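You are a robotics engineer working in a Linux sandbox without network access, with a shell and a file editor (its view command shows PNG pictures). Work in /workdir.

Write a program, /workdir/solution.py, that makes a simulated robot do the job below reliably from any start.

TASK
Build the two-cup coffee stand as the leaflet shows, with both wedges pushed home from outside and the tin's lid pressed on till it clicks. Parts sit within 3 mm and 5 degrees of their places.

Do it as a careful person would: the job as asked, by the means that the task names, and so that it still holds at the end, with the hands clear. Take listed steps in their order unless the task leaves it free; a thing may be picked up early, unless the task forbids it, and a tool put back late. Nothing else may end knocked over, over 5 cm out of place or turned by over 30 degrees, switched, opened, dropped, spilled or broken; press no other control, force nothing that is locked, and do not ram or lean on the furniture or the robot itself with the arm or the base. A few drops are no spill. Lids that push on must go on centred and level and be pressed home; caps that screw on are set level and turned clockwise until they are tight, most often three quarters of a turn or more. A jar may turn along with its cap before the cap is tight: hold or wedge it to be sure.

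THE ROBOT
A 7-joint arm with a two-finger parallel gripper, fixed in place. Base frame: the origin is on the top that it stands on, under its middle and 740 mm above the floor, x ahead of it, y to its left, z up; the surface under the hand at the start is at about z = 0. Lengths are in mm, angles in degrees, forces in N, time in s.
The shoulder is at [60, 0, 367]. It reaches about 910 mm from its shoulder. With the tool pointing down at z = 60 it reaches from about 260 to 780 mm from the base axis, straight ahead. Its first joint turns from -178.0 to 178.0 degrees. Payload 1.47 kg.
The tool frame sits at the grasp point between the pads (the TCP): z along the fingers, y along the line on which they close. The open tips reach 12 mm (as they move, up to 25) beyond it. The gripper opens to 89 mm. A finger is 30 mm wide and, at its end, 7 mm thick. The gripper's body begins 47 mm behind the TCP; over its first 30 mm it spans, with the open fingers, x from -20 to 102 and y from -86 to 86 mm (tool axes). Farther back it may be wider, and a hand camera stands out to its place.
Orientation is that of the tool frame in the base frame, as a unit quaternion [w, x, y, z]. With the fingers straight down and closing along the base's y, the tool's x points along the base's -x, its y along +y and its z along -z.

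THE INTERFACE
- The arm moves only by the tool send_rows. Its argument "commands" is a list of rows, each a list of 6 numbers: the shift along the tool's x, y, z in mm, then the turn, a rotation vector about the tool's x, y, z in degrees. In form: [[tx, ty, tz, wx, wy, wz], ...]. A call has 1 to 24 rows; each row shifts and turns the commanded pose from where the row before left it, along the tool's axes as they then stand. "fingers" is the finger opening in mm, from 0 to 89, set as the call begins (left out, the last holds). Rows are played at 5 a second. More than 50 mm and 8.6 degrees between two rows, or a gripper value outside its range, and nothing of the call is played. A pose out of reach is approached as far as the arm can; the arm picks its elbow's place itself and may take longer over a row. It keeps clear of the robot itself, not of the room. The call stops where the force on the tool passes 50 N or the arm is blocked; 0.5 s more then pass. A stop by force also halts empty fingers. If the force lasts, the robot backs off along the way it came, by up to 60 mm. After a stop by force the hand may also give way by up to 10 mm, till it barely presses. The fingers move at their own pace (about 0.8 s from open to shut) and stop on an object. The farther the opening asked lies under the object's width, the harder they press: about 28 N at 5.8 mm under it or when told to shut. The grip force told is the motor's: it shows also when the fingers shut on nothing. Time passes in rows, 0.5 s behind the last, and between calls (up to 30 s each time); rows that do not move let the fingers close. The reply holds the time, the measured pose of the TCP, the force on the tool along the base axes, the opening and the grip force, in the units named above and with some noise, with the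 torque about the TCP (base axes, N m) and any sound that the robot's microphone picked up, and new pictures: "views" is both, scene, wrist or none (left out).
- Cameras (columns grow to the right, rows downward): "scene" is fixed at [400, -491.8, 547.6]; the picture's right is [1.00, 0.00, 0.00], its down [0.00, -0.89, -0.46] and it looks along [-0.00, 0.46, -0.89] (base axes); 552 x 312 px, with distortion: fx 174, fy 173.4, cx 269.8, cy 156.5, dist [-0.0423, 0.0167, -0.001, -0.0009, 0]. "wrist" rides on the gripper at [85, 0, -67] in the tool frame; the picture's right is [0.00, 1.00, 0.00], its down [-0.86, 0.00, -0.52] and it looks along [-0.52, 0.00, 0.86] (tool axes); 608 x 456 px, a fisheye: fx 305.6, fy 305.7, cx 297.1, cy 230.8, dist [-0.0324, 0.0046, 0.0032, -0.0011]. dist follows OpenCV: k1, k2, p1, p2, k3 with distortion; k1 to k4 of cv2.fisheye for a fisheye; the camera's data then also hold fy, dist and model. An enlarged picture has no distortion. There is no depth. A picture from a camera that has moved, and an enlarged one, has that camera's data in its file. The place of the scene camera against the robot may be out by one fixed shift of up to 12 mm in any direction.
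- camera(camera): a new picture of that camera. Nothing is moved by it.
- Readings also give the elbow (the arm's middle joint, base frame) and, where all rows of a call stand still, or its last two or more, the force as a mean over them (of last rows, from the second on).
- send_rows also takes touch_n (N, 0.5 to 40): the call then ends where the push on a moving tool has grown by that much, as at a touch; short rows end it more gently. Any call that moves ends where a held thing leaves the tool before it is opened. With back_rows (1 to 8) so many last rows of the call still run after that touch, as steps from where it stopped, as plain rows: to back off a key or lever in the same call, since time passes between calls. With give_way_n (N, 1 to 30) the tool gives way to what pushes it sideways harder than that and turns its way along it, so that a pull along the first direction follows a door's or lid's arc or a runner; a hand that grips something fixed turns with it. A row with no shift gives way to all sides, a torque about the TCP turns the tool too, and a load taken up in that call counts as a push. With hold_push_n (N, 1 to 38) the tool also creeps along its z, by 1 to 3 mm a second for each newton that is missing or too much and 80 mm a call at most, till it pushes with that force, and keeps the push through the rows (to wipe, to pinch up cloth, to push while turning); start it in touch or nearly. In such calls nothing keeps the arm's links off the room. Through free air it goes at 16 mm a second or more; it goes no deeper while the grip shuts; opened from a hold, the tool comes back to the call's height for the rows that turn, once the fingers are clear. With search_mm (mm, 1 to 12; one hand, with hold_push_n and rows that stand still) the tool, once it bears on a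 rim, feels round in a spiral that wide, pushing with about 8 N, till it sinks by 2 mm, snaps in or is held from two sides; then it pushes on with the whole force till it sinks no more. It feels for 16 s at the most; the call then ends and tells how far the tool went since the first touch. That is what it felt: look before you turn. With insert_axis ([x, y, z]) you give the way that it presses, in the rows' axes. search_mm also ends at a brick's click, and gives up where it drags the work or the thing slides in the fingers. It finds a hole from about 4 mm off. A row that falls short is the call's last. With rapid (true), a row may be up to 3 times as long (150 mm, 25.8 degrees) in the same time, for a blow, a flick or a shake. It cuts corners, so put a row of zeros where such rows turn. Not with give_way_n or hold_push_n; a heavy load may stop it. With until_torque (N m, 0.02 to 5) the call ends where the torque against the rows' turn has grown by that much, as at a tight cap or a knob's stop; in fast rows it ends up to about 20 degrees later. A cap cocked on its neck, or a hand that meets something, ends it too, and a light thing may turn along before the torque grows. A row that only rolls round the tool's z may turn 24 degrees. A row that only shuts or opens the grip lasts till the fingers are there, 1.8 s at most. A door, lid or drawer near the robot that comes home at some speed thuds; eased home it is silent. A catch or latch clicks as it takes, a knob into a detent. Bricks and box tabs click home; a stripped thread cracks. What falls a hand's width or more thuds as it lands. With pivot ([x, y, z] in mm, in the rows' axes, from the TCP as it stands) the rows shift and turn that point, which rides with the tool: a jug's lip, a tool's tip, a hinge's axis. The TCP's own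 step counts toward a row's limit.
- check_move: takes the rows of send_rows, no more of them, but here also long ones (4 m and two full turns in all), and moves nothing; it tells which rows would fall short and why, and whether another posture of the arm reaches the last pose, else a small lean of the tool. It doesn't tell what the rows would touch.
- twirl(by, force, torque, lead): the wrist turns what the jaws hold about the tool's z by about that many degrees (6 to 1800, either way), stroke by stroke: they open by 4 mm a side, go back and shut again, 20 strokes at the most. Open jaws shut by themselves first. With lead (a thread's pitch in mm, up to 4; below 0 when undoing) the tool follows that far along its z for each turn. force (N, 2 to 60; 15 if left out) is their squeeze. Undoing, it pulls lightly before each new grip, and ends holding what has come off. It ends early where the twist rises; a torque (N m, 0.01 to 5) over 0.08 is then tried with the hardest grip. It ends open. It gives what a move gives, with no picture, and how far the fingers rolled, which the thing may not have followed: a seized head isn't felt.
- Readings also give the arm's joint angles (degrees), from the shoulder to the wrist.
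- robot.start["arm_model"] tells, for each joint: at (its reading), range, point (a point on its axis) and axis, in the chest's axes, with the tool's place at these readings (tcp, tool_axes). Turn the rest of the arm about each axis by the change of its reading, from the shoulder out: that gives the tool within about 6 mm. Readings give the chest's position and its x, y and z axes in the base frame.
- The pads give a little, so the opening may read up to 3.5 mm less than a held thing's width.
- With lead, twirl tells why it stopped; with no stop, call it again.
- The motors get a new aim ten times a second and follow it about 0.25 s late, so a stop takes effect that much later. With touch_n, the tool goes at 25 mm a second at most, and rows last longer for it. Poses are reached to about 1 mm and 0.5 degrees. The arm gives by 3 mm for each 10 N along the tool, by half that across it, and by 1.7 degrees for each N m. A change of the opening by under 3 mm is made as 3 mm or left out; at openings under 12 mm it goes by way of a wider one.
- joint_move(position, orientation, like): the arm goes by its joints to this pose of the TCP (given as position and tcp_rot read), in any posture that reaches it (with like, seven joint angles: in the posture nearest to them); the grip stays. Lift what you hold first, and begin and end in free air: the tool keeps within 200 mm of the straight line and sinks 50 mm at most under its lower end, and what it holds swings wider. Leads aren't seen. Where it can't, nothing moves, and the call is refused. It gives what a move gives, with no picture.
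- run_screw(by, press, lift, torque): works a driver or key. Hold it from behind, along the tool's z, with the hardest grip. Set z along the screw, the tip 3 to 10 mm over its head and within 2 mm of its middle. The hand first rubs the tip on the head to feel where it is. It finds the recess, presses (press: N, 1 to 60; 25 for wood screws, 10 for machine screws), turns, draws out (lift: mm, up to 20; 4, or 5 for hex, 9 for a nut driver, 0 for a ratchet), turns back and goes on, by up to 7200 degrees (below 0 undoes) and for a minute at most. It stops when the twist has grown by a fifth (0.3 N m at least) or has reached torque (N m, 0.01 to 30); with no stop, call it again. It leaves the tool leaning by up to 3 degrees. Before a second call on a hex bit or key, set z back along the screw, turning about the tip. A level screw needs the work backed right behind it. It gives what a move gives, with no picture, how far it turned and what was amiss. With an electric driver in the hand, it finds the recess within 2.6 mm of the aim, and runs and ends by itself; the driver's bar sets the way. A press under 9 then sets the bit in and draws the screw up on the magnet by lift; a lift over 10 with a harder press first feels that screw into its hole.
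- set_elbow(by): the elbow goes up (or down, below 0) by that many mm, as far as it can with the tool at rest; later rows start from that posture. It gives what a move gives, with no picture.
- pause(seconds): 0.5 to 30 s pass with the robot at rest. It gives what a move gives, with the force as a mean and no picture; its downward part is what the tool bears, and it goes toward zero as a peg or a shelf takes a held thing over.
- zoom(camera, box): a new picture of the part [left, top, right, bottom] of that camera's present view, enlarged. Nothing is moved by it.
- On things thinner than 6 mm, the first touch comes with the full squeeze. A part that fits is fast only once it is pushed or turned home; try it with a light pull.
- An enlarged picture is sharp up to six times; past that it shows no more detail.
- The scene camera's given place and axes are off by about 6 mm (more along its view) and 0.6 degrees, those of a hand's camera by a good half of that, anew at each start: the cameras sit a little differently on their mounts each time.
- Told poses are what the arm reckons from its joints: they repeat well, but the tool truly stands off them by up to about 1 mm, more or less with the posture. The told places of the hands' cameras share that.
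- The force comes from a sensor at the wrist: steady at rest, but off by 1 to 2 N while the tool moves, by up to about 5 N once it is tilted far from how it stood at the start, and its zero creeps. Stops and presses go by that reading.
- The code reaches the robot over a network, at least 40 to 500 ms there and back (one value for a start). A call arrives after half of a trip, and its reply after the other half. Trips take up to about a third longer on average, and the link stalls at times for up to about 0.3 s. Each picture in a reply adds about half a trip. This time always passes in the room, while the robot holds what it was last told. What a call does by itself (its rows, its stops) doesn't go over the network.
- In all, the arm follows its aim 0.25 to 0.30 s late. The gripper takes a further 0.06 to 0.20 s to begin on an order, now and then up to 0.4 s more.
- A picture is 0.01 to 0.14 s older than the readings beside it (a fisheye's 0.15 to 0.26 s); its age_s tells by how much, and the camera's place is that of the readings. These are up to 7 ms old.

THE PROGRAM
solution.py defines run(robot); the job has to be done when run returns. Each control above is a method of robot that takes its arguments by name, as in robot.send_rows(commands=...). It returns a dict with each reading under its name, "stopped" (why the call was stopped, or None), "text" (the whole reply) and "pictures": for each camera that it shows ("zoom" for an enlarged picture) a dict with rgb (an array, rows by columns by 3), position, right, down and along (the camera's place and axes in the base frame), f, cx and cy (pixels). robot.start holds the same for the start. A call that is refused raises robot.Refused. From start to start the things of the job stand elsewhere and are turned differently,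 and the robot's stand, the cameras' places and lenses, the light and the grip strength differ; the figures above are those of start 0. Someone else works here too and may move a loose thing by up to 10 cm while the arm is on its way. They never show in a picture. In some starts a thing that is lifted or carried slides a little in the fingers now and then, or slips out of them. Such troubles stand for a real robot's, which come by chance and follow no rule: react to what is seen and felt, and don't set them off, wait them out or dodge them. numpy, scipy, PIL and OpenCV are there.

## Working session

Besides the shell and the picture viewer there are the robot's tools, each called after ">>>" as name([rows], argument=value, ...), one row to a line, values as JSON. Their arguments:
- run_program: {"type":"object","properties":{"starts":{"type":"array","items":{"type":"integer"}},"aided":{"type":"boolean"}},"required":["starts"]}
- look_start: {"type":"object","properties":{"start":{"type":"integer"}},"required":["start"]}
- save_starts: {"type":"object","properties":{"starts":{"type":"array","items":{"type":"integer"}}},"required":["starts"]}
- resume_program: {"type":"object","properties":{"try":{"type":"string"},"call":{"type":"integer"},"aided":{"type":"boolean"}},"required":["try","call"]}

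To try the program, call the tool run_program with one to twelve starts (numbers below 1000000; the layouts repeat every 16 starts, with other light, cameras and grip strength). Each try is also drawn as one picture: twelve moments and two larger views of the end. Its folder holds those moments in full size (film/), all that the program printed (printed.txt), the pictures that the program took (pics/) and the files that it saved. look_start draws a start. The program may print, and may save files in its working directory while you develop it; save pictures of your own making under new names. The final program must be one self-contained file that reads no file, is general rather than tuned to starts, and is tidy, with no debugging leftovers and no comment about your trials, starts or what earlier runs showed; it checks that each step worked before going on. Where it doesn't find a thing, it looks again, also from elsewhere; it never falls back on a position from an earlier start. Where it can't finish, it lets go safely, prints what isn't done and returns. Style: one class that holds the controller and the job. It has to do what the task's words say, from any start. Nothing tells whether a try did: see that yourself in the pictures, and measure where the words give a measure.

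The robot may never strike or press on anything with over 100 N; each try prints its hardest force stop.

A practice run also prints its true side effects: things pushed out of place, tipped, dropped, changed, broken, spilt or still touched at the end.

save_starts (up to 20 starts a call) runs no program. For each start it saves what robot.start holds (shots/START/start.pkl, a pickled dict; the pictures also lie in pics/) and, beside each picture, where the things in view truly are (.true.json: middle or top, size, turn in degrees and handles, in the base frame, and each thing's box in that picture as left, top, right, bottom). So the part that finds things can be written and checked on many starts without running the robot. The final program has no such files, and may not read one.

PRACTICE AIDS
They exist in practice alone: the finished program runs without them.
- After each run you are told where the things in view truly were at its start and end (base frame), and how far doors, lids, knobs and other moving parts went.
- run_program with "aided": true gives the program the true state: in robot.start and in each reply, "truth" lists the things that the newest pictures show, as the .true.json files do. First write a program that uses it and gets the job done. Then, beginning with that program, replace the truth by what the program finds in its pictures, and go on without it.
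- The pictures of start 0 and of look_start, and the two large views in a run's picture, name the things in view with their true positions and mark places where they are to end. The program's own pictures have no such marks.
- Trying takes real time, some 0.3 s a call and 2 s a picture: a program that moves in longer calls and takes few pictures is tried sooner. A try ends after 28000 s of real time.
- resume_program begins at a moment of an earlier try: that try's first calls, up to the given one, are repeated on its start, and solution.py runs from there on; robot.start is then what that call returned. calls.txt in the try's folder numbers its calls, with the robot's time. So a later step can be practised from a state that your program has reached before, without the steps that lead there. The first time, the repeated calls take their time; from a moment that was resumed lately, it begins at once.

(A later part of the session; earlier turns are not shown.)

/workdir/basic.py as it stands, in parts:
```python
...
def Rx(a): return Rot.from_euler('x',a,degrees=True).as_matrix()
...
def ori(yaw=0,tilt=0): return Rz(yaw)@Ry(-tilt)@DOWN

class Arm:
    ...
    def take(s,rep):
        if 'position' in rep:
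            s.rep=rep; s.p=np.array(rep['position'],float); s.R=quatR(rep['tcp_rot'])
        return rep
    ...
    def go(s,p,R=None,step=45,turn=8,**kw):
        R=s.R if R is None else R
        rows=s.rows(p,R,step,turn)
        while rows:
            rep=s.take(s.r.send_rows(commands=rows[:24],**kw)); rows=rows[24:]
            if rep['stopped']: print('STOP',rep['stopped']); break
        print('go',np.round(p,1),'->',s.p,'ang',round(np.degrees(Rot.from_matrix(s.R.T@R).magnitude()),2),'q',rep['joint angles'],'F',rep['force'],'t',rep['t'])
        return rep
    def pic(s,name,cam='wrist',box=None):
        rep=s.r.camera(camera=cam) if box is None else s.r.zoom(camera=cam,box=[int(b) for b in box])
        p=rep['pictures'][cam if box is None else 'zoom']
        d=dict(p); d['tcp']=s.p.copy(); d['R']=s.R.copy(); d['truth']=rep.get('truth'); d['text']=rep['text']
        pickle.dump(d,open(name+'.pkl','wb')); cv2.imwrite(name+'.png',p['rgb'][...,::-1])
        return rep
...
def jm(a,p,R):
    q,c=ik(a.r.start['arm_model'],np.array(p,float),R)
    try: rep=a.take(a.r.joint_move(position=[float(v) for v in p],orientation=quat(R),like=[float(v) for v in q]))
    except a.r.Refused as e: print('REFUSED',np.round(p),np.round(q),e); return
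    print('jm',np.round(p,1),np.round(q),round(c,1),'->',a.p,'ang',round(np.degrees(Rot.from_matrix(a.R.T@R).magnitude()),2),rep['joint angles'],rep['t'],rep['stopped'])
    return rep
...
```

```bash
cd /workdir; cut -c1-200 runs/007_start0/printed.txt | sed 's/  */ /g; s/None$//; s/{} //; s/\[0. 0. 0.\]//'
```

```text
jm [ 450 -330 150] [-40. 23. -0. 119. -0. 38. -40.] 0.0 -> [ 450. -329.9 149.6] ang 0.28 [-40.6, 22.7, 0.5, 119.1, -0.4, 38.1, -39.8] 4.0 
1 sum  [0 0 0] moved [-0.1 -0.1 0.3] at [ 449.9 -330. 149.9] [-0.23 -0.11 -0.23] F [-0.2, -0.1, 0.2] w 88.7 dt 0.9 
2 sum  [0 0 0] moved [0. 0. 0.] at [ 449.9 -330. 149.9] [-0.23 -0.11 -0.23] F [-0.3, -0.1, 0.2] w 88.7 dt 1.1 
3 sum [ 0. 0. -30.] [0 0 0] moved [ -0.2 -0.1 -30.2] at [ 449.7 -330.1 119.7] [-0.11 -0.11 -0.23] F [-0.1, 0.1, 0.3] w 88.7 dt 1.3 
1 sum  [0 0 0] moved [0.2 0.2 0.1] at [ 449.9 -329.9 119.8] [-0.23 -0.11 -0.23] F [-0.1, 0.1, 0.3] w 88.7 dt 0.9 
3 sum [ 0. 0. 30.] [0 0 0] moved [ 0.2 -0.3 30.1] at [ 450.1 -330.2 149.9] [-0.23 -0.11 -0.23] F [-0.2, 0.1, 0.3] w 88.7 dt 1.5 
1 sum  [0 0 0] moved [-0.1 0. -0.4] at [ 450. -330.2 149.5] [-0.23 -0.11 -0.23] F [-0.2, 0.2, 0.1] w 88.7 dt 0.9 
3 sum [ 0. 0. -30.] [0 0 0] moved [ -0.6 0.3 -29.6] at [ 449.4 -329.9 119.9] [-0.11 -0.11 -0.23] F [-0.1, 0.0, 0.3] w 88.7 dt 1.3 
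1 sum  [0 0 0] moved [ 0. -0.1 0.3] at [ 449.4 -330. 120.2] [-0.23 -0.11 -0.23] F [0.0, 0.1, 0.3] w 88.7 dt 0.9 
3 sum [ 0. 0. 30.] [0 0 0] moved [ 0.9 0.4 29.7] at [ 450.3 -329.6 149.9] [-0.23 -0.11 -0.23] F [0.0, -0.1, 0.2] w 88.7 dt 1.3 
1 sum  [0 0 0] moved [-0.6 -0.3 -0.1] at [ 449.7 -329.9 149.8] [-0.23 -0.11 -0.23] F [-0.2, 0.0, 0.1] w 88.7 dt 0.9 
3 sum [ 0. 0. -30.] [0 0 0] moved [ 0.2 0.1 -30. ] at [ 449.9 -329.8 119.8] [-0.11 -0.11 -0.23] F [-0.4, 0.0, 0.2] w 88.7 dt 1.3 
1 sum  [0 0 0] moved [-0.1 0. 0.2] at [ 449.8 -329.8 120. ] [-0.23 -0.11 -0.23] F [-0.1, -0.2, 0.4] w 88.7 dt 0.9 
3 sum [ 0. 0. 30.] [0 0 0] moved [-0.4 0.2 30. ] at [ 449.4 -329.6 150. ] [-0.23 -0.11 -0.11] F [-0.2, -0.1, -0.3] w 88.7 dt 1.4 
1 sum  [0 0 0] moved [ 0.2 0. -0.2] at [ 449.6 -329.6 149.8] [-0.23 -0.11 -0.23] F [-0.1, 0.0, -0.1] w 88.7 dt 0.9 
1 sum [ 0.2 -0. 0. ]  moved [0. 0. 0.] at [ 449.6 -329.6 149.8] [-0.23 -0.11 -0.23] F [-0.1, -0.1, 0.1] w 88.7 dt 0.9 
1 sum [ 0.2 -0. 0. ]  moved [0. 0. 0.] at [ 449.6 -329.6 149.8] [-0.23 -0.11 -0.23] F [-0.1, -0.1, 0.0] w 88.7 dt 0.9 
1 sum [ 0.2 -0. 0. ]  moved [ 1.2 -0.3 -0.1] at [ 450.8 -329.9 149.7] [-0.23 -0.11 -0.23] F [0.1, 0.0, 0.2] w 88.7 dt 0.9 
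1 sum [ 0.2 -0. 0. ]  moved [-0.1 0. 0. ] at [ 450.7 -329.9 149.7] [-0.23 -0.11 -0.23] F [0.1, 0.0, 0.0] w 88.7 dt 0.9 
1 sum [-0.2 0. 0. ]  moved [0. 0. 0.] at [ 450.7 -329.9 149.7] [-0.23 -0.11 -0.23] F [0.0, 0.0, 0.1] w 88.7 dt 0.9 
1 sum [-0.2 0. 0. ]  moved [0. 0. 0.] at [ 450.7 -329.9 149.7] [-0.23 -0.11 -0.23] F [-0.1, 0.1, 0.1] w 88.7 dt 1.0 
1 sum [-0.2 0. 0. ]  moved [-0.8 0.2 0. ] at [ 449.9 -329.7 149.7] [-0.23 -0.11 -0.23] F [-0.1, 0.0, 0.1] w 88.7 dt 1.0 
1 sum [-0.2 0. 0. ]  moved [-0.1 -0.1 0. ] at [ 449.8 -329.8 149.7] [-0.23 -0.11 -0.23] F [0.1, -0.1, 0.2] w 88.7 dt 0.9 
1 sum [ 0.5 -0. 0. ]  moved [1. 0. 0.2] at [ 450.8 -329.8 149.9] [-0.23 -0.11 -0.23] F [0.1, -0.1, 0.1] w 88.7 dt 1.0 
1 sum [ 0.5 -0. 0. ]  moved [-0.1 0. 0. ] at [ 450.7 -329.8 149.9] [-0.23 -0.11 -0.23] F [0.0, -0.1, 0.1] w 88.7 dt 0.9 
1 sum [-0.5 0. 0. ]  moved [0. 0. 0.] at [ 450.7 -329.8 149.9] [-0.23 -0.11 -0.23] F [0.0, -0.1, 0.1] w 88.7 dt 0.9 
1 sum [-0.5 0. 0. ]  moved [-1. 0. 0.] at [ 449.7 -329.8 149.9] [-0.23 -0.11 -0.23] F [0.1, 0.0, 0.1] w 88.7 dt 0.9 
1 sum [ 1. -0. 0.] [0 0 0] moved [ 1.1 0.1 -0.4] at [ 450.8 -329.7 149.5] [-0.23 -0.11 -0.23] F [0.0, 0.2, 0.0] w 88.7 dt 0.9 
1 sum [ 1. -0. 0.] [0 0 0] moved [1. 0. 0.1] at [ 451.8 -329.7 149.6] [-0.23 -0.11 -0.23] F [0.0, -0.1, 0.0] w 88.7 dt 0.9 
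1 sum [-1. 0. 0.] [0 0 0] moved [-1. -0.1 0.2] at [ 450.8 -329.8 149.8] [-0.23 -0.11 -0.23] F [0.0, 0.0, 0.0] w 88.7 dt 0.9 
1 sum [-1. 0. 0.] [0 0 0] moved [-1.2 -0.2 -0.1] at [ 449.6 -330. 149.7] [-0.23 -0.11 -0.23] F [0.1, 0.0, 0.1] w 88.7 dt 0.9 
1 sum [ 2. -0. 0.] [0 0 0] moved [ 2.1 0.2 -0.1] at [ 451.7 -329.8 149.6] [-0.11 -0.11 -0.23] F [-0.2, -0.1, 0.4] w 88.7 dt 1.0 
1 sum [-2. 0. 0.] [0 0 0] moved [-1.9 -0.3 -0.2] at [ 449.8 -330.1 149.4] [-0.23 -0.11 -0.23] F [-0.1, 0.0, 0.0] w 88.7 dt 0.9 
1 sum  [0. 0. 0.2] moved [ 0. 0.2 -0.1] at [ 449.8 -329.9 149.3] [-0.23 -0.11 -0.23] F [0.0, -0.1, 0.0] w 88.7 dt 0.9 
1 sum  [0. 0. 0.2] moved [0. 0. 0.] at [ 449.8 -329.9 149.3] [-0.23 -0.11 -0.23] F [-0.1, 0.0, -0.1] w 88.7 dt 0.9 
1 sum  [ 0. 0. -0.2] moved [0.1 0. 0. ] at [ 449.9 -329.9 149.3] [-0.23 -0.11 -0.23] F [-0.1, 0.0, 0.0] w 88.7 dt 0.9 
1 sum  [ 0. 0. -0.2] moved [0. 0. 0.] at [ 449.9 -329.9 149.3] [-0.23 -0.11 -0.23] F [0.0, 0.1, 0.0] w 88.7 dt 0.9 
1 sum  [0 0 1] moved [0. 0. 0.] at [ 449.9 -329.9 149.3] [-0.23 -0.11 -0.92] F [-0.1, 0.0, 0.1] w 88.7 dt 1.0 
1 sum  [ 0 0 -1] moved [ 0. -0.1 0. ] at [ 449.9 -330. 149.3] [-0.23 -0.11 0.11] F [0.0, 0.1, -0.1] w 88.7 dt 0.9 
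2 sum [ 10.93 -18.24 -66.09] [ 0.23 -0.11 0.11] moved [ 11.4 -19. -65.1] at [ 461.3 -349. 84.2] [0.23 0.23 0.11] F [-0.3, -0.3, -0.2] w 88.7 dt 1.1 
 err [ 0.3 -0.6 0.9]
1 sum [-0.34 0.58 -0.93] [-0.23 0.23 0.11] moved [-0.8 1.9 -1.8] at [ 460.5 -347.1 82.4] [ 0.23 -0.34 -0.34] F [0.1, -0.3, -0.1] w 88.7 dt 0.9 
 err [-0.5 1.3 -0.9]
1 sum [ 0.47 -1.31 0.88] [-0.23 -0.34 -0.34] moved [ 0.9 -2. 1.8] at [ 461.4 -349.1 84.2] [-0.23 0.23 0.11] F [-0.3, -0.2, -0.1] w 88.7 dt 0.9 
 err [ 0.4 -0.7 0.9]
1 sum [-0.44 0.69 -0.92] [0.23 0.23 0.11] moved [-1.4 1.5 -1.5] at [ 460. -347.6 82.7] [-0.23 0.23 0.11] F [-0.2, -0.1, 0.1] w 88.7 dt 1.0 
 err [-1. 0.8 -0.6]
1 sum [ 0.95 -0.82 0.58] [0.23 0.23 0.11] moved [ 1.4 -1.4 1.2] at [ 461.4 -349. 83.9] [ 0.23 -0.34 0.11] F [-0.1, -0.1, -0.2] w 88.7 dt 0.9 
 err [ 0.4 -0.6 0.6]
4 sum [-49.74 44.31 69.2 ] [-0.23 -0.34 0.11] moved [-49.5 45. 68.7] at [ 411.9 -304. 152.6] [ 0. 0. -0.34] F [-0.5, -0.3, 0.0] w 88.7 dt 1.5 
 err [ 0.6 0.9 -0.4]
2 sum [-0.57 -0.94 0.42] [ 0. 0. -0.34] moved [-0.7 -1.3 0.1] at [ 411.2 -305.3 152.7] [ 0.11 -0. 0.11] F [-0.2, -0.1, 0.0] w 88.7 dt 1.1 
 err [-0.1 -0.4 -0.3]
2 sum [0.12 0.36 0.32] [-0.11 0. 0.11] moved [ 0.1 -0.1 1.4] at [ 411.3 -305.4 154.1] [ 0.11 -0. 0.11] F [-0.2, 0.1, 0.1] w 88.7 dt 1.1 
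 err [-0. -0.5 1.1]
2 sum [ 0.02 0.46 -1.08] [-0.11 0. 0.11] moved [ 0. 1.1 -1.6] at [ 411.3 -304.3 152.5] [0.11 0.11 0.11] F [-0.2, -0.1, 0.1] w 88.7 dt 1.1 
 err [-0. 0.6 -0.5]
2 sum [ 0.02 -0.64 0.52] [-0.11 0.11 0.11] moved [ 0. -1.1 0.2] at [ 411.3 -305.4 152.7] [-0.34 0. -0.34] F [0.0, 0.1, 0.1] w 88.7 dt 1.1 
 err [-0. -0.5 -0.3]
3 sum [ 47.26 -5.9 -29.24] [ 0.34 -0. -0.34] moved [ 47. -5.7 -29.1] at [ 458.3 -311.1 123.6]  F [0.0, 0.1, 0.2] w 88.7 dt 1.3 
 err [-0.2 0.5 0.1]
2 sum [ 0.23 -0.54 -0.11]  moved [ 1. -1.2 0. ] at [ 459.3 -312.3 123.6] [0. 0. 0.] F [-0.1, 0.1, -0.1] w 88.7 dt 1.1 
 err [ 0.8 -0.7 0.1]
2 sum [-0.77 0.66 -0.11]  moved [-1.1 1.1 0. ] at [ 458.2 -311.2 123.6] [0. 0. 0.] F [-0.1, 0.0, 0.0] w 88.7 dt 1.2 
 err [-0.3 0.4 0.1]
2 sum [ 0.33 -0.44 -0.11]  moved [ 0. 0. -0.1] at [ 458.2 -311.2 123.5] [0. 0. 0.] F [-0.2, 0.0, -0.1] w 88.7 dt 1.1 
 err [-0.3 0.4 0. ]
2 sum [ 0.33 -0.44 -0.01]  moved [-0.2 -1.1 0. ] at [ 458. -312.3 123.5] [0. 0. 0.] F [-0.1, 0.1, 0.1] w 88.7 dt 1.1 
 err [-0.5 -0.7 0. ]
1 sum  [0 0 0] {'fingers': 89} moved [0. 0. 0.] at [ 458. -312.3 123.5] [0. 0. 0.] F [-0.1, 0.0, 0.2] w 88.7 dt 0.9 
1 sum  [0 0 0] {'fingers': 70} moved [ 0. 0. -0.1] at [ 458. -312.3 123.4] [0. 0. 0.] F [-0.1, 0.1, 0.1] w 69.9 dt 1.9 
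1 sum  [0 0 0] {'fingers': 54} moved [0. 0. 0.] at [ 458. -312.3 123.4] [0. 0. 0.] F [-0.1, 0.0, 0.2] w 54.0 dt 1.7 
1 sum  [0 0 0] {'fingers': 36} moved [ 0. 0. -0.1] at [ 458. -312.3 123.3] [0. 0. 0.] F [-0.2, 0.1, 0.1] w 35.9 dt 1.9 
1 sum  [0 0 0] {'fingers': 18} moved [-0.1 0. 0. ] at [ 457.9 -312.3 123.3] [0. 0. 0.] F [-0.1, 0.1, 0.1] w 18.1 dt 1.8 
1 sum  [0 0 0] {'fingers': 8} moved [0. 0. 0.] at [ 457.9 -312.3 123.3] [0. 0. 0.] F [-0.2, 0.2, 0.2] w 8.0 dt 1.6 
1 sum  [0 0 0] {'fingers': 0} moved [ 0. -0.1 -0.1] at [ 457.9 -312.4 123.2] [0. 0. 0.] F [-0.2, 0.1, 0.1] w 0.0 dt 1.8 
1 sum  [0 0 0] {'fingers': 0} moved [0. 0. 0.] at [ 457.9 -312.4 123.2] [0. 0. 0.] F [-0.1, 0.1, 0.1] w 0.0 dt 1.4 
go [ 450 -330 36] -> [ 451.7 -330.2 37.7] ang 0.11 q [-40.2, 38.5, 0.0, 117.0, 0.1, 24.5, -40.2] F [0.4, 0.0, 0.6] t 72.2
2 sum  [0 0 0] moved [-1. 0.7 -1.6] at [ 450.7 -329.5 36.1] [0. 0. 0.] F [0.1, 0.0, 0.0] w 0.0 dt 1.1 
20 sum [ 0. 0. -30.]  {'touch_n': 3} moved [ 0. -0.3 -11.5] at [ 450.7 -329.8 24.6] [0. 0. 0.] F [-0.2, -0.1, 0.0] w 0.0 dt 2.6 stopped in row 10: the force on the tool changed by as
3 sum  [0 0 0] moved [0. 0. 0.] at [ 450.7 -329.8 24.6] [0. 0. 0.] F [-0.1, -0.1, -0.1] w 0.0 dt 1.3 
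1 sum [ 0. 0. -1.] [0 0 0] moved  at [ 450.7 -329.8 24.6] [0. 0. 0.] F [-1.1, 0.7, 2.5] w 0.0 dt 0.9 
3 sum [ 0. 0. -1.] [0 0 0] moved [ 0. 0. -0.1] at [ 450.7 -329.8 24.5]  F [-1.9, 1.4, 4.7] w 0.0 dt 1.3 
3 sum [ 0. 0. -1.] [0 0 0] moved  at [ 450.7 -329.8 24.5] [0. 0. 0.] F [-2.8, 2.2, 6.9] w 0.0 dt 1.3 
2 sum [ 0. 0. 20.] [0 0 0] moved [-0.2 0.3 16.7] at [ 450.5 -329.5 41.2]  F [-0.2, 0.0, -0.3] w 0.0 dt 1.1 
1 sum  [0 0 0] {'fingers': 18} moved [ 0.1 -0.1 0. ] at [ 450.6 -329.6 41.2] [0. 0. 0.] F [-0.3, 0.1, -0.3] w 18.1 dt 1.4 
go [ 450 -330 36] -> [ 450.7 -330.7 36.7] ang 0.0 q [-40.2, 38.6, 0.0, 117.1, 0.0, 24.3, -40.3] F [0.0, -0.1, 0.2] t 84.1
2 sum  [0 0 0] moved [-0.3 0.2 -0.1] at [ 450.4 -330.5 36.6] [0. 0. 0.] F [-0.1, -0.1, -0.1] w 18.1 dt 1.1 
20 sum [ 0. 0. -30.]  {'touch_n': 3} moved [ -0.1 0.4 -11.2] at [ 450.3 -330.1 25.4] [0. 0. 0.] F [-0.2, 0.0, 0.3] w 18.1 dt 2.5 stopped in row 9: the force on the tool changed by as 
3 sum  [0 0 0] moved [-0.1 0.1 0. ] at [ 450.2 -330. 25.4] [0. 0. 0.] F [-0.3, -0.2, 0.2] w 18.1 dt 1.4 
1 sum [ 0. 0. -1.] [0 0 0] moved [ 0. -0.1 0. ] at [ 450.2 -330.1 25.4]  F [-1.0, 0.6, 2.6] w 18.1 dt 0.9 
3 sum [ 0. 0. -1.] [0 0 0] moved [ 0. 0. -0.1] at [ 450.2 -330.1 25.3]  F [-2.0, 1.3, 5.0] w 18.1 dt 1.3 
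3 sum [ 0. 0. -1.] [0 0 0] moved [ 0. -0.1 0. ] at [ 450.2 -330.2 25.3]  F [-2.8, 1.9, 7.1] w 18.1 dt 1.3 
2 sum [ 0. 0. 20.] [0 0 0] moved [-0.3 0.2 16.9] at [ 449.9 -330. 42.2]  F [-0.2, -0.2, -0.3] w 18.1 dt 1.1 
1 sum  [0 0 0] {'fingers': 54} moved [ 0.1 -0.2 0.1] at [ 450. -330.2 42.3] [0. 0. 0.] F [-0.1, -0.3, -0.3] w 54.0 dt 1.5 
go [ 450 -330 36] -> [ 450.1 -329.4 36.3] ang 0.0 q [-40.2, 38.5, 0.0, 117.3, 0.0, 24.2, -40.2] F [-0.3, -0.1, 0.2] t 96.2
2 sum  [0 0 0] moved [-0.2 0. 0. ] at [ 449.9 -329.4 36.3] [0. 0. 0.] F [-0.4, -0.2, 0.1] w 54.0 dt 1.1 
20 sum [ 0. 0. -30.]  {'touch_n': 3} moved [ 0.1 -0.2 -13.8] at [ 450. -329.6 22.5] [0. 0. 0.] F [-0.2, -0.2, 0.5] w 54.0 dt 3.1 stopped in row 12: the force on the tool changed by a
3 sum  [0 0 0] moved [0. 0. 0.] at [ 450. -329.6 22.5] [0. 0. 0.] F [-0.2, -0.2, 0.3] w 54.0 dt 1.3 
1 sum [ 0. 0. -1.] [0 0 0] moved [ 0. -0.1 0. ] at [ 450. -329.7 22.5]  F [-1.0, 0.5, 2.8] w 54.0 dt 0.9 
3 sum [ 0. 0. -1.] [0 0 0] moved [ 0. -0.1 0. ] at [ 450. -329.8 22.5]  F [-1.8, 1.1, 4.8] w 54.0 dt 1.3 
3 sum [ 0. 0. -1.] [0 0 0] moved [ 0. -0.1 -0.1] at [ 450. -329.9 22.4] [ 0.11 -0. 0. ] F [-2.6, 1.7, 7.1] w 54.3 dt 1.3 
2 sum [ 0. 0. 20.] [0 0 0] moved [-0.3 0.2 16.4] at [ 449.7 -329.7 38.8] [0. 0. 0.11] F [-0.3, 0.1, -0.2] w 54.0 dt 1.1 
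1 sum  [0 0 0] {'fingers': 70} moved [ 0.1 -0.1 1. ] at [ 449.8 -329.8 39.8] [0. 0. 0.] F [-0.4, 0.0, -0.3] w 69.9 dt 1.1 
go [ 450 -330 36] -> [ 450.9 -330.1 35.6] ang 0.0 q [-40.2, 38.7, 0.0, 117.0, 0.0, 24.3, -40.2] F [-0.4, -0.1, -0.1] t 108.3
2 sum  [0 0 0] moved [-0.1 -0.1 0. ] at [ 450.8 -330.2 35.6] [0. 0. 0.] F [-0.4, -0.2, 0.0] w 69.9 dt 1.1 
20 sum [ 0. 0. -30.]  {'touch_n': 3} moved [ -0.3 0.4 -16.8] at [ 450.5 -329.8 18.8] [0. 0. 0.] F [-0.2, -0.1, 0.2] w 69.9 dt 3.3 stopped in row 13: the force on the tool changed by a
3 sum  [0 0 0] moved [0. 0.1 0. ] at [ 450.5 -329.7 18.8] [0. 0. 0.] F [-0.4, -0.1, 0.3] w 69.9 dt 1.3 
1 sum [ 0. 0. -1.] [0 0 0] moved  at [ 450.5 -329.7 18.8] [0. 0. 0.] F [-1.2, 0.6, 2.5] w 69.9 dt 0.9 
3 sum [ 0. 0. -1.] [0 0 0] moved [ 0. -0.2 -0.1] at [ 450.5 -329.9 18.7]  F [-1.9, 1.1, 4.5] w 70.5 dt 1.3 
3 sum [ 0. 0. -1.] [0 0 0] moved [ 0. -0.2 -0.2] at [ 450.5 -330.1 18.5] [ 0.11 -0. 0.11] F [-2.8, 1.9, 6.8] w 70.9 dt 1.4 
2 sum [ 0. 0. 20.] [0 0 0] moved [-0.3 0.2 17.3] at [ 450.2 -329.9 35.8]  F [-0.4, -0.1, -0.3] w 69.9 dt 1.1 
1 sum  [0 0 0] {'fingers': 89} moved [ 0.2 -0.2 0.1] at [ 450.4 -330.1 35.9] [0. 0. 0.] F [-0.3, -0.2, -0.2] w 88.7 dt 1.3 
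go [ 450 -330 36] -> [ 450.4 -330.1 35.9] ang 0.0 q [-40.2, 38.6, 0.0, 117.2, 0.0, 24.2, -40.2] F [-0.4, 0.0, -0.4] t 120.9
2 sum  [0 0 0] moved [0. 0. 0.] at [ 450.4 -330.1 35.9] [0. 0. 0.] F [-0.3, -0.1, -0.3] w 88.7 dt 1.1 
20 sum [ 0. 0. -30.]  {'touch_n': 3} moved [ -0.1 -0.4 -23.4] at [ 450.3 -330.5 12.5] [0. 0. 0.] F [-0.3, 0.0, 0.2] w 88.7 dt 4.3 stopped in row 18: the force on the tool changed by as
3 sum  [0 0 0] moved [-0.1 0.1 0. ] at [ 450.2 -330.4 12.5] [0. 0. 0.] F [-0.3, 0.1, 0.1] w 88.7 dt 1.3 
1 sum [ 0. 0. -1.] [0 0 0] moved [ 0.1 0. -0.1] at [ 450.3 -330.4 12.4]  F [-1.2, 0.7, 2.4] w 88.7 dt 0.9 
3 sum [ 0. 0. -1.] [0 0 0] moved [ 0. -0.1 0. ] at [ 450.3 -330.5 12.4]  F [-2.0, 1.4, 4.7] w 88.7 dt 1.3 
3 sum [ 0. 0. -1.] [0 0 0] moved [ 0. -0.1 0. ] at [ 450.3 -330.6 12.4]  F [-2.8, 2.0, 7.2] w 89.1 dt 1.3 
2 sum [ 0. 0. 20.] [0 0 0] moved [-0.7 0.4 16.5] at [ 449.6 -330.2 28.9]  F [-0.2, -0.1, 0.0] w 88.7 dt 1.1 
t: 126.3
position: [450.3, -330.5, 12.5]
tcp_rot: [0.0, 1.0, 0.0, 0.0]
force: [-0.3, 0.0, 0.2]
moment: [0.0, -0.04, 0.01]
gripper_width: 88.7
finger_force: 0.0
joint angles: [-40.3, 42.3, 0.0, 115.8, 0.0, 21.8, -40.3]
elbow: [240.1, -153.0, 547.9]
joints allow a turn about the tool's z of: [260.0, -170.0]
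chest position: [-0.1, -0.1, 367.0]
chest axes: [[1.0, 0.0, 0.0], [0.0, 1.0, 0.0], [0.0, 0.0, 1.0]]
stopped in row 18: the force on the tool changed by as much as was asked; the commanded pose now lies on the row's line, as far along as the tool got
```

```bash
cd /workdir; cat basic.py > solution.py; cat >> solution.py <<'EOF'
def run(robot):
    a=Arm(robot); Z=[0.]*6
    s=robot.start['pictures']['scene']
    # hand side-on to the scene camera
    for nm,yaw,ws in (('y',90,(89,30)),('x',180,(30,))):
        R=Rx(-35)@ori(yaw); p=np.array([400,-260,260.])
        jm(a,p,R)
        for w in ws:
            a.take(robot.send_rows(commands=[Z],fingers=w))
            a.pic(f'h{nm}{w}','scene'); a.pic(f'hz{nm}{w}','scene',box=[170,10,370,210])
    def tryit(p,R,gate):
        print('--',p)
        jm(a,gate,R)
        rows=a.rows(np.array(p)+[0,0,90],R,25); rows+=a.rows(p,R,15,p0=np.array(p)+[0,0,90.],R0=R)
        t=robot.check_move(commands=rows)['text']; print(t)
        a.go(np.array(p)+[0,0,90],R,25); a.go(p,R,15,touch_n=4); print(a.rep['text'][-250:].split('chest axes')[-1])
        a.go(np.array(p)+[0,0,90],R,15); a.go(gate,R,25)
    tryit([185,85,45],ori(189),[290,100,330])
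    tryit([190,70,45],ori(178),[290,100,330])
    tryit([195,-13,55],ori(184,-25),[320,-20,330])
    tryit([195,-40,55],ori(90,0),[320,-40,330])
    tryit([135,-165,55],ori(112,0),[200,-250,330])
    tryit([128,-145,55],ori(112,-30),[200,-250,330])
EOF
```

```text
(no output)
```

>>> run_program(starts=[3])

```text
start 3: the program ran to its end; ended at 68 s after 47 calls; force stops 0; side effects: none; picture: runs/008_start3/film.png
truly, at the start (base frame, mm): drip dish middle [300.0, -479.0, 8.0], turned -98.0 degrees; enamel cup middle [88.0, -462.0, 29.0], turned -67.0 degrees; stand upright middle [440.0, 195.0, 116.0], turned -90.0 degrees; locking wedge middle [123.0, -173.0, 12.0], turned -68.0 degrees; brass collar middle [233.0, -695.0, 11.0], turned -86.0 degrees; flannel coffee sock middle [433.0, -542.0, 72.0], turned -90.0 degrees; drip dish middle [251.0, -589.0, 8.0], turned -106.0 degrees; enamel cup middle [121.0, -567.0, 29.0], turned -98.0 degrees; stand upright middle [440.0, 130.0, 116.0], turned -90.0 degrees; locking wedge middle [186.0, -195.0, 12.0], turned 61.0 degrees; brass collar middle [375.0, -719.0, 11.0], turned -104.0 degrees; flannel coffee sock middle [433.0, -628.0, 72.0], turned -90.0 degrees; name rail middle [375.0, 95.0, 36.0], turned -90.0 degrees; stand top board middle [234.0, 112.0, 7.0], turned -105.0 degrees; painted crest middle [445.0, 55.0, 42.0], turned -90.0 degrees; wooden coffee scoop middle [448.0, -17.0, 62.0], turned -90.0 degrees
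truly, at the end (base frame, mm): drip dish middle [300.0, -479.0, 8.0], turned -98.0 degrees; enamel cup middle [88.0, -462.0, 29.0], turned -67.0 degrees; stand upright middle [440.0, 195.0, 116.0], turned -90.0 degrees; locking wedge middle [123.0, -173.0, 12.0], turned -68.0 degrees; brass collar middle [233.0, -695.0, 11.0], turned -86.0 degrees; flannel coffee sock middle [433.0, -542.0, 72.0], turned -90.0 degrees; drip dish middle [251.0, -589.0, 8.0], turned -106.0 degrees; enamel cup middle [121.0, -567.0, 29.0], turned -98.0 degrees; stand upright middle [440.0, 130.0, 116.0], turned -90.0 degrees; locking wedge middle [186.0, -195.0, 12.0], turned 61.0 degrees; brass collar middle [375.0, -719.0, 11.0], turned -104.0 degrees; flannel coffee sock middle [433.0, -628.0, 72.0], turned -90.0 degrees; name rail middle [375.0, 95.0, 36.0], turned -90.0 degrees; stand top board middle [234.0, 112.0, 7.0], turned -105.0 degrees; painted crest middle [445.0, 55.0, 42.0], turned -90.0 degrees; wooden coffee scoop middle [448.0, -17.0, 62.0], turned -90.0 degrees
(row 8: joint 2, 4 at its end (1 is at the shoulder); short by 8.0 mm and 0.0 degrees; no clear posture reaches the last pose from here; it does with the tool turned by [-11.0, 11.0, 0.0] degrees about the base axes)
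go [195 -40 145] -> [215.1 -39.1 171.7] ang 0.23 q [32.9, -115.5, -74.7, 181.2, -74.2, 115.0, 124.0] F [0.2, -0.1, 0.0] t 41.1
go [195 -40  55] -> [215.  -39.6 168.5] ang 0.23 q [32.5, -115.8, -76.1, 181.4, -75.6, 115.5, 123.8] F [0.3, 0.0, 0.1] t 42.0
: [[1.0, 0.0, 0.0], [0.0, 1.0, 0.0], [0.0, 0.0, 1.0]]
go [195 -40 145] -> [214.  -40.3 167.3] ang 0.49 q [31.9, -115.6, -76.9, 181.2, -75.9, 115.4, 123.3] F [0.3, 0.1, 0.1] t 42.8
go [320 -40 330] -> [320.9 -39.3 330.1] ang 0.54 q [71.2, -81.8, -48.1, 146.3, -49.3, 104.6, 136.4] F [0.4, 0.1, -0.3] t 45.1
-- [135, -165, 55]
jm [ 200 -250  330] [-61. -37.  -0. 149.   0.  68.   7.] 0.0 -> [ 199.9 -249.5  329.8] ang 0.35 [-59.5, -37.6, -1.1, 149.3, -0.6, 68.2, 8.1] 48.7 None
every row is in reach
go [ 135 -165  145] -> [ 133.9 -165.6  145.3] ang 0.24 q [-27.4, -66.3, -66.3, 181.0, -66.8, 66.1, 41.5] F [0.3, 0.1, -0.5] t 52.3
go [ 135 -165   55] -> [ 134.6 -165.1   54.9] ang 0.31 q [-2.8, -58.3, -108.6, 174.7, -105.5, 57.0, 59.2] F [0.1, -0.1, 0.1] t 56.9
: [[1.0, 0.0, 0.0], [0.0, 1.0, 0.0], [0.0, 0.0, 1.0]]
go [ 135 -165  145] -> [ 135.1 -165.8  145.4] ang 0.31 q [-25.4, -70.6, -69.7, 180.6, -69.8, 70.2, 43.0] F [0.1, 0.2, -0.3] t 59.0
go [ 200 -250  330] -> [ 200.6 -250.   330.4] ang 0.21 q [3.5, -61.0, -47.1, 145.7, -39.9, 86.1, 46.9] F [0.1, 0.0, -0.1] t 61.5
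-- [128, -145, 55]
jm [ 200 -250  330] [  1. -92. -39. 167. -66.  86.  59.] 8.2 -> [ 200.  -249.8  329.8] ang 0.2 [0.0, -91.6, -39.4, 167.7, -66.1, 85.5, 58.5] 63.4 None
would fall short: row 3, 4, 5, 6, 7, 8, 9, 10, 11, 12, 13, 14, 15 (row 3: joint 2, 4 at its end (1 is at the shoulder); short by 4.0 mm and 0.0 degrees; no clear posture reaches the last pose from here)
go [ 128 -145  145] -> [ 178.1 -216.6  271.9] ang 0.16 q [-6.3, -116.1, -47.5, 181.3, -73.8, 99.3, 54.9] F [-1.0, -0.4, -0.7] t 64.8
go [ 128 -145   55] -> [ 178.  -217.   270.6] ang 0.3 q [-6.1, -115.7, -47.7, 181.3, -73.9, 99.3, 55.1] F [-1.2, -0.1, -0.6] t 65.6
: [[1.0, 0.0, 0.0], [0.0, 1.0, 0.0], [0.0, 0.0, 1.0]]
go [ 128 -145  145] -> [ 177.4 -215.8  269.9] ang 0.7 q [-5.9, -115.2, -47.6, 181.1, -73.6, 99.4, 55.3] F [-1.1, -0.1, -0.6] t 66.5
go [ 200 -250  330] -> [ 200.5 -251.1  330.4] ang 0.41 q [4.2, -94.1, -40.2, 166.8, -67.9, 89.8, 59.9] F [-1.3, -0.4, -0.7] t 67.7
```

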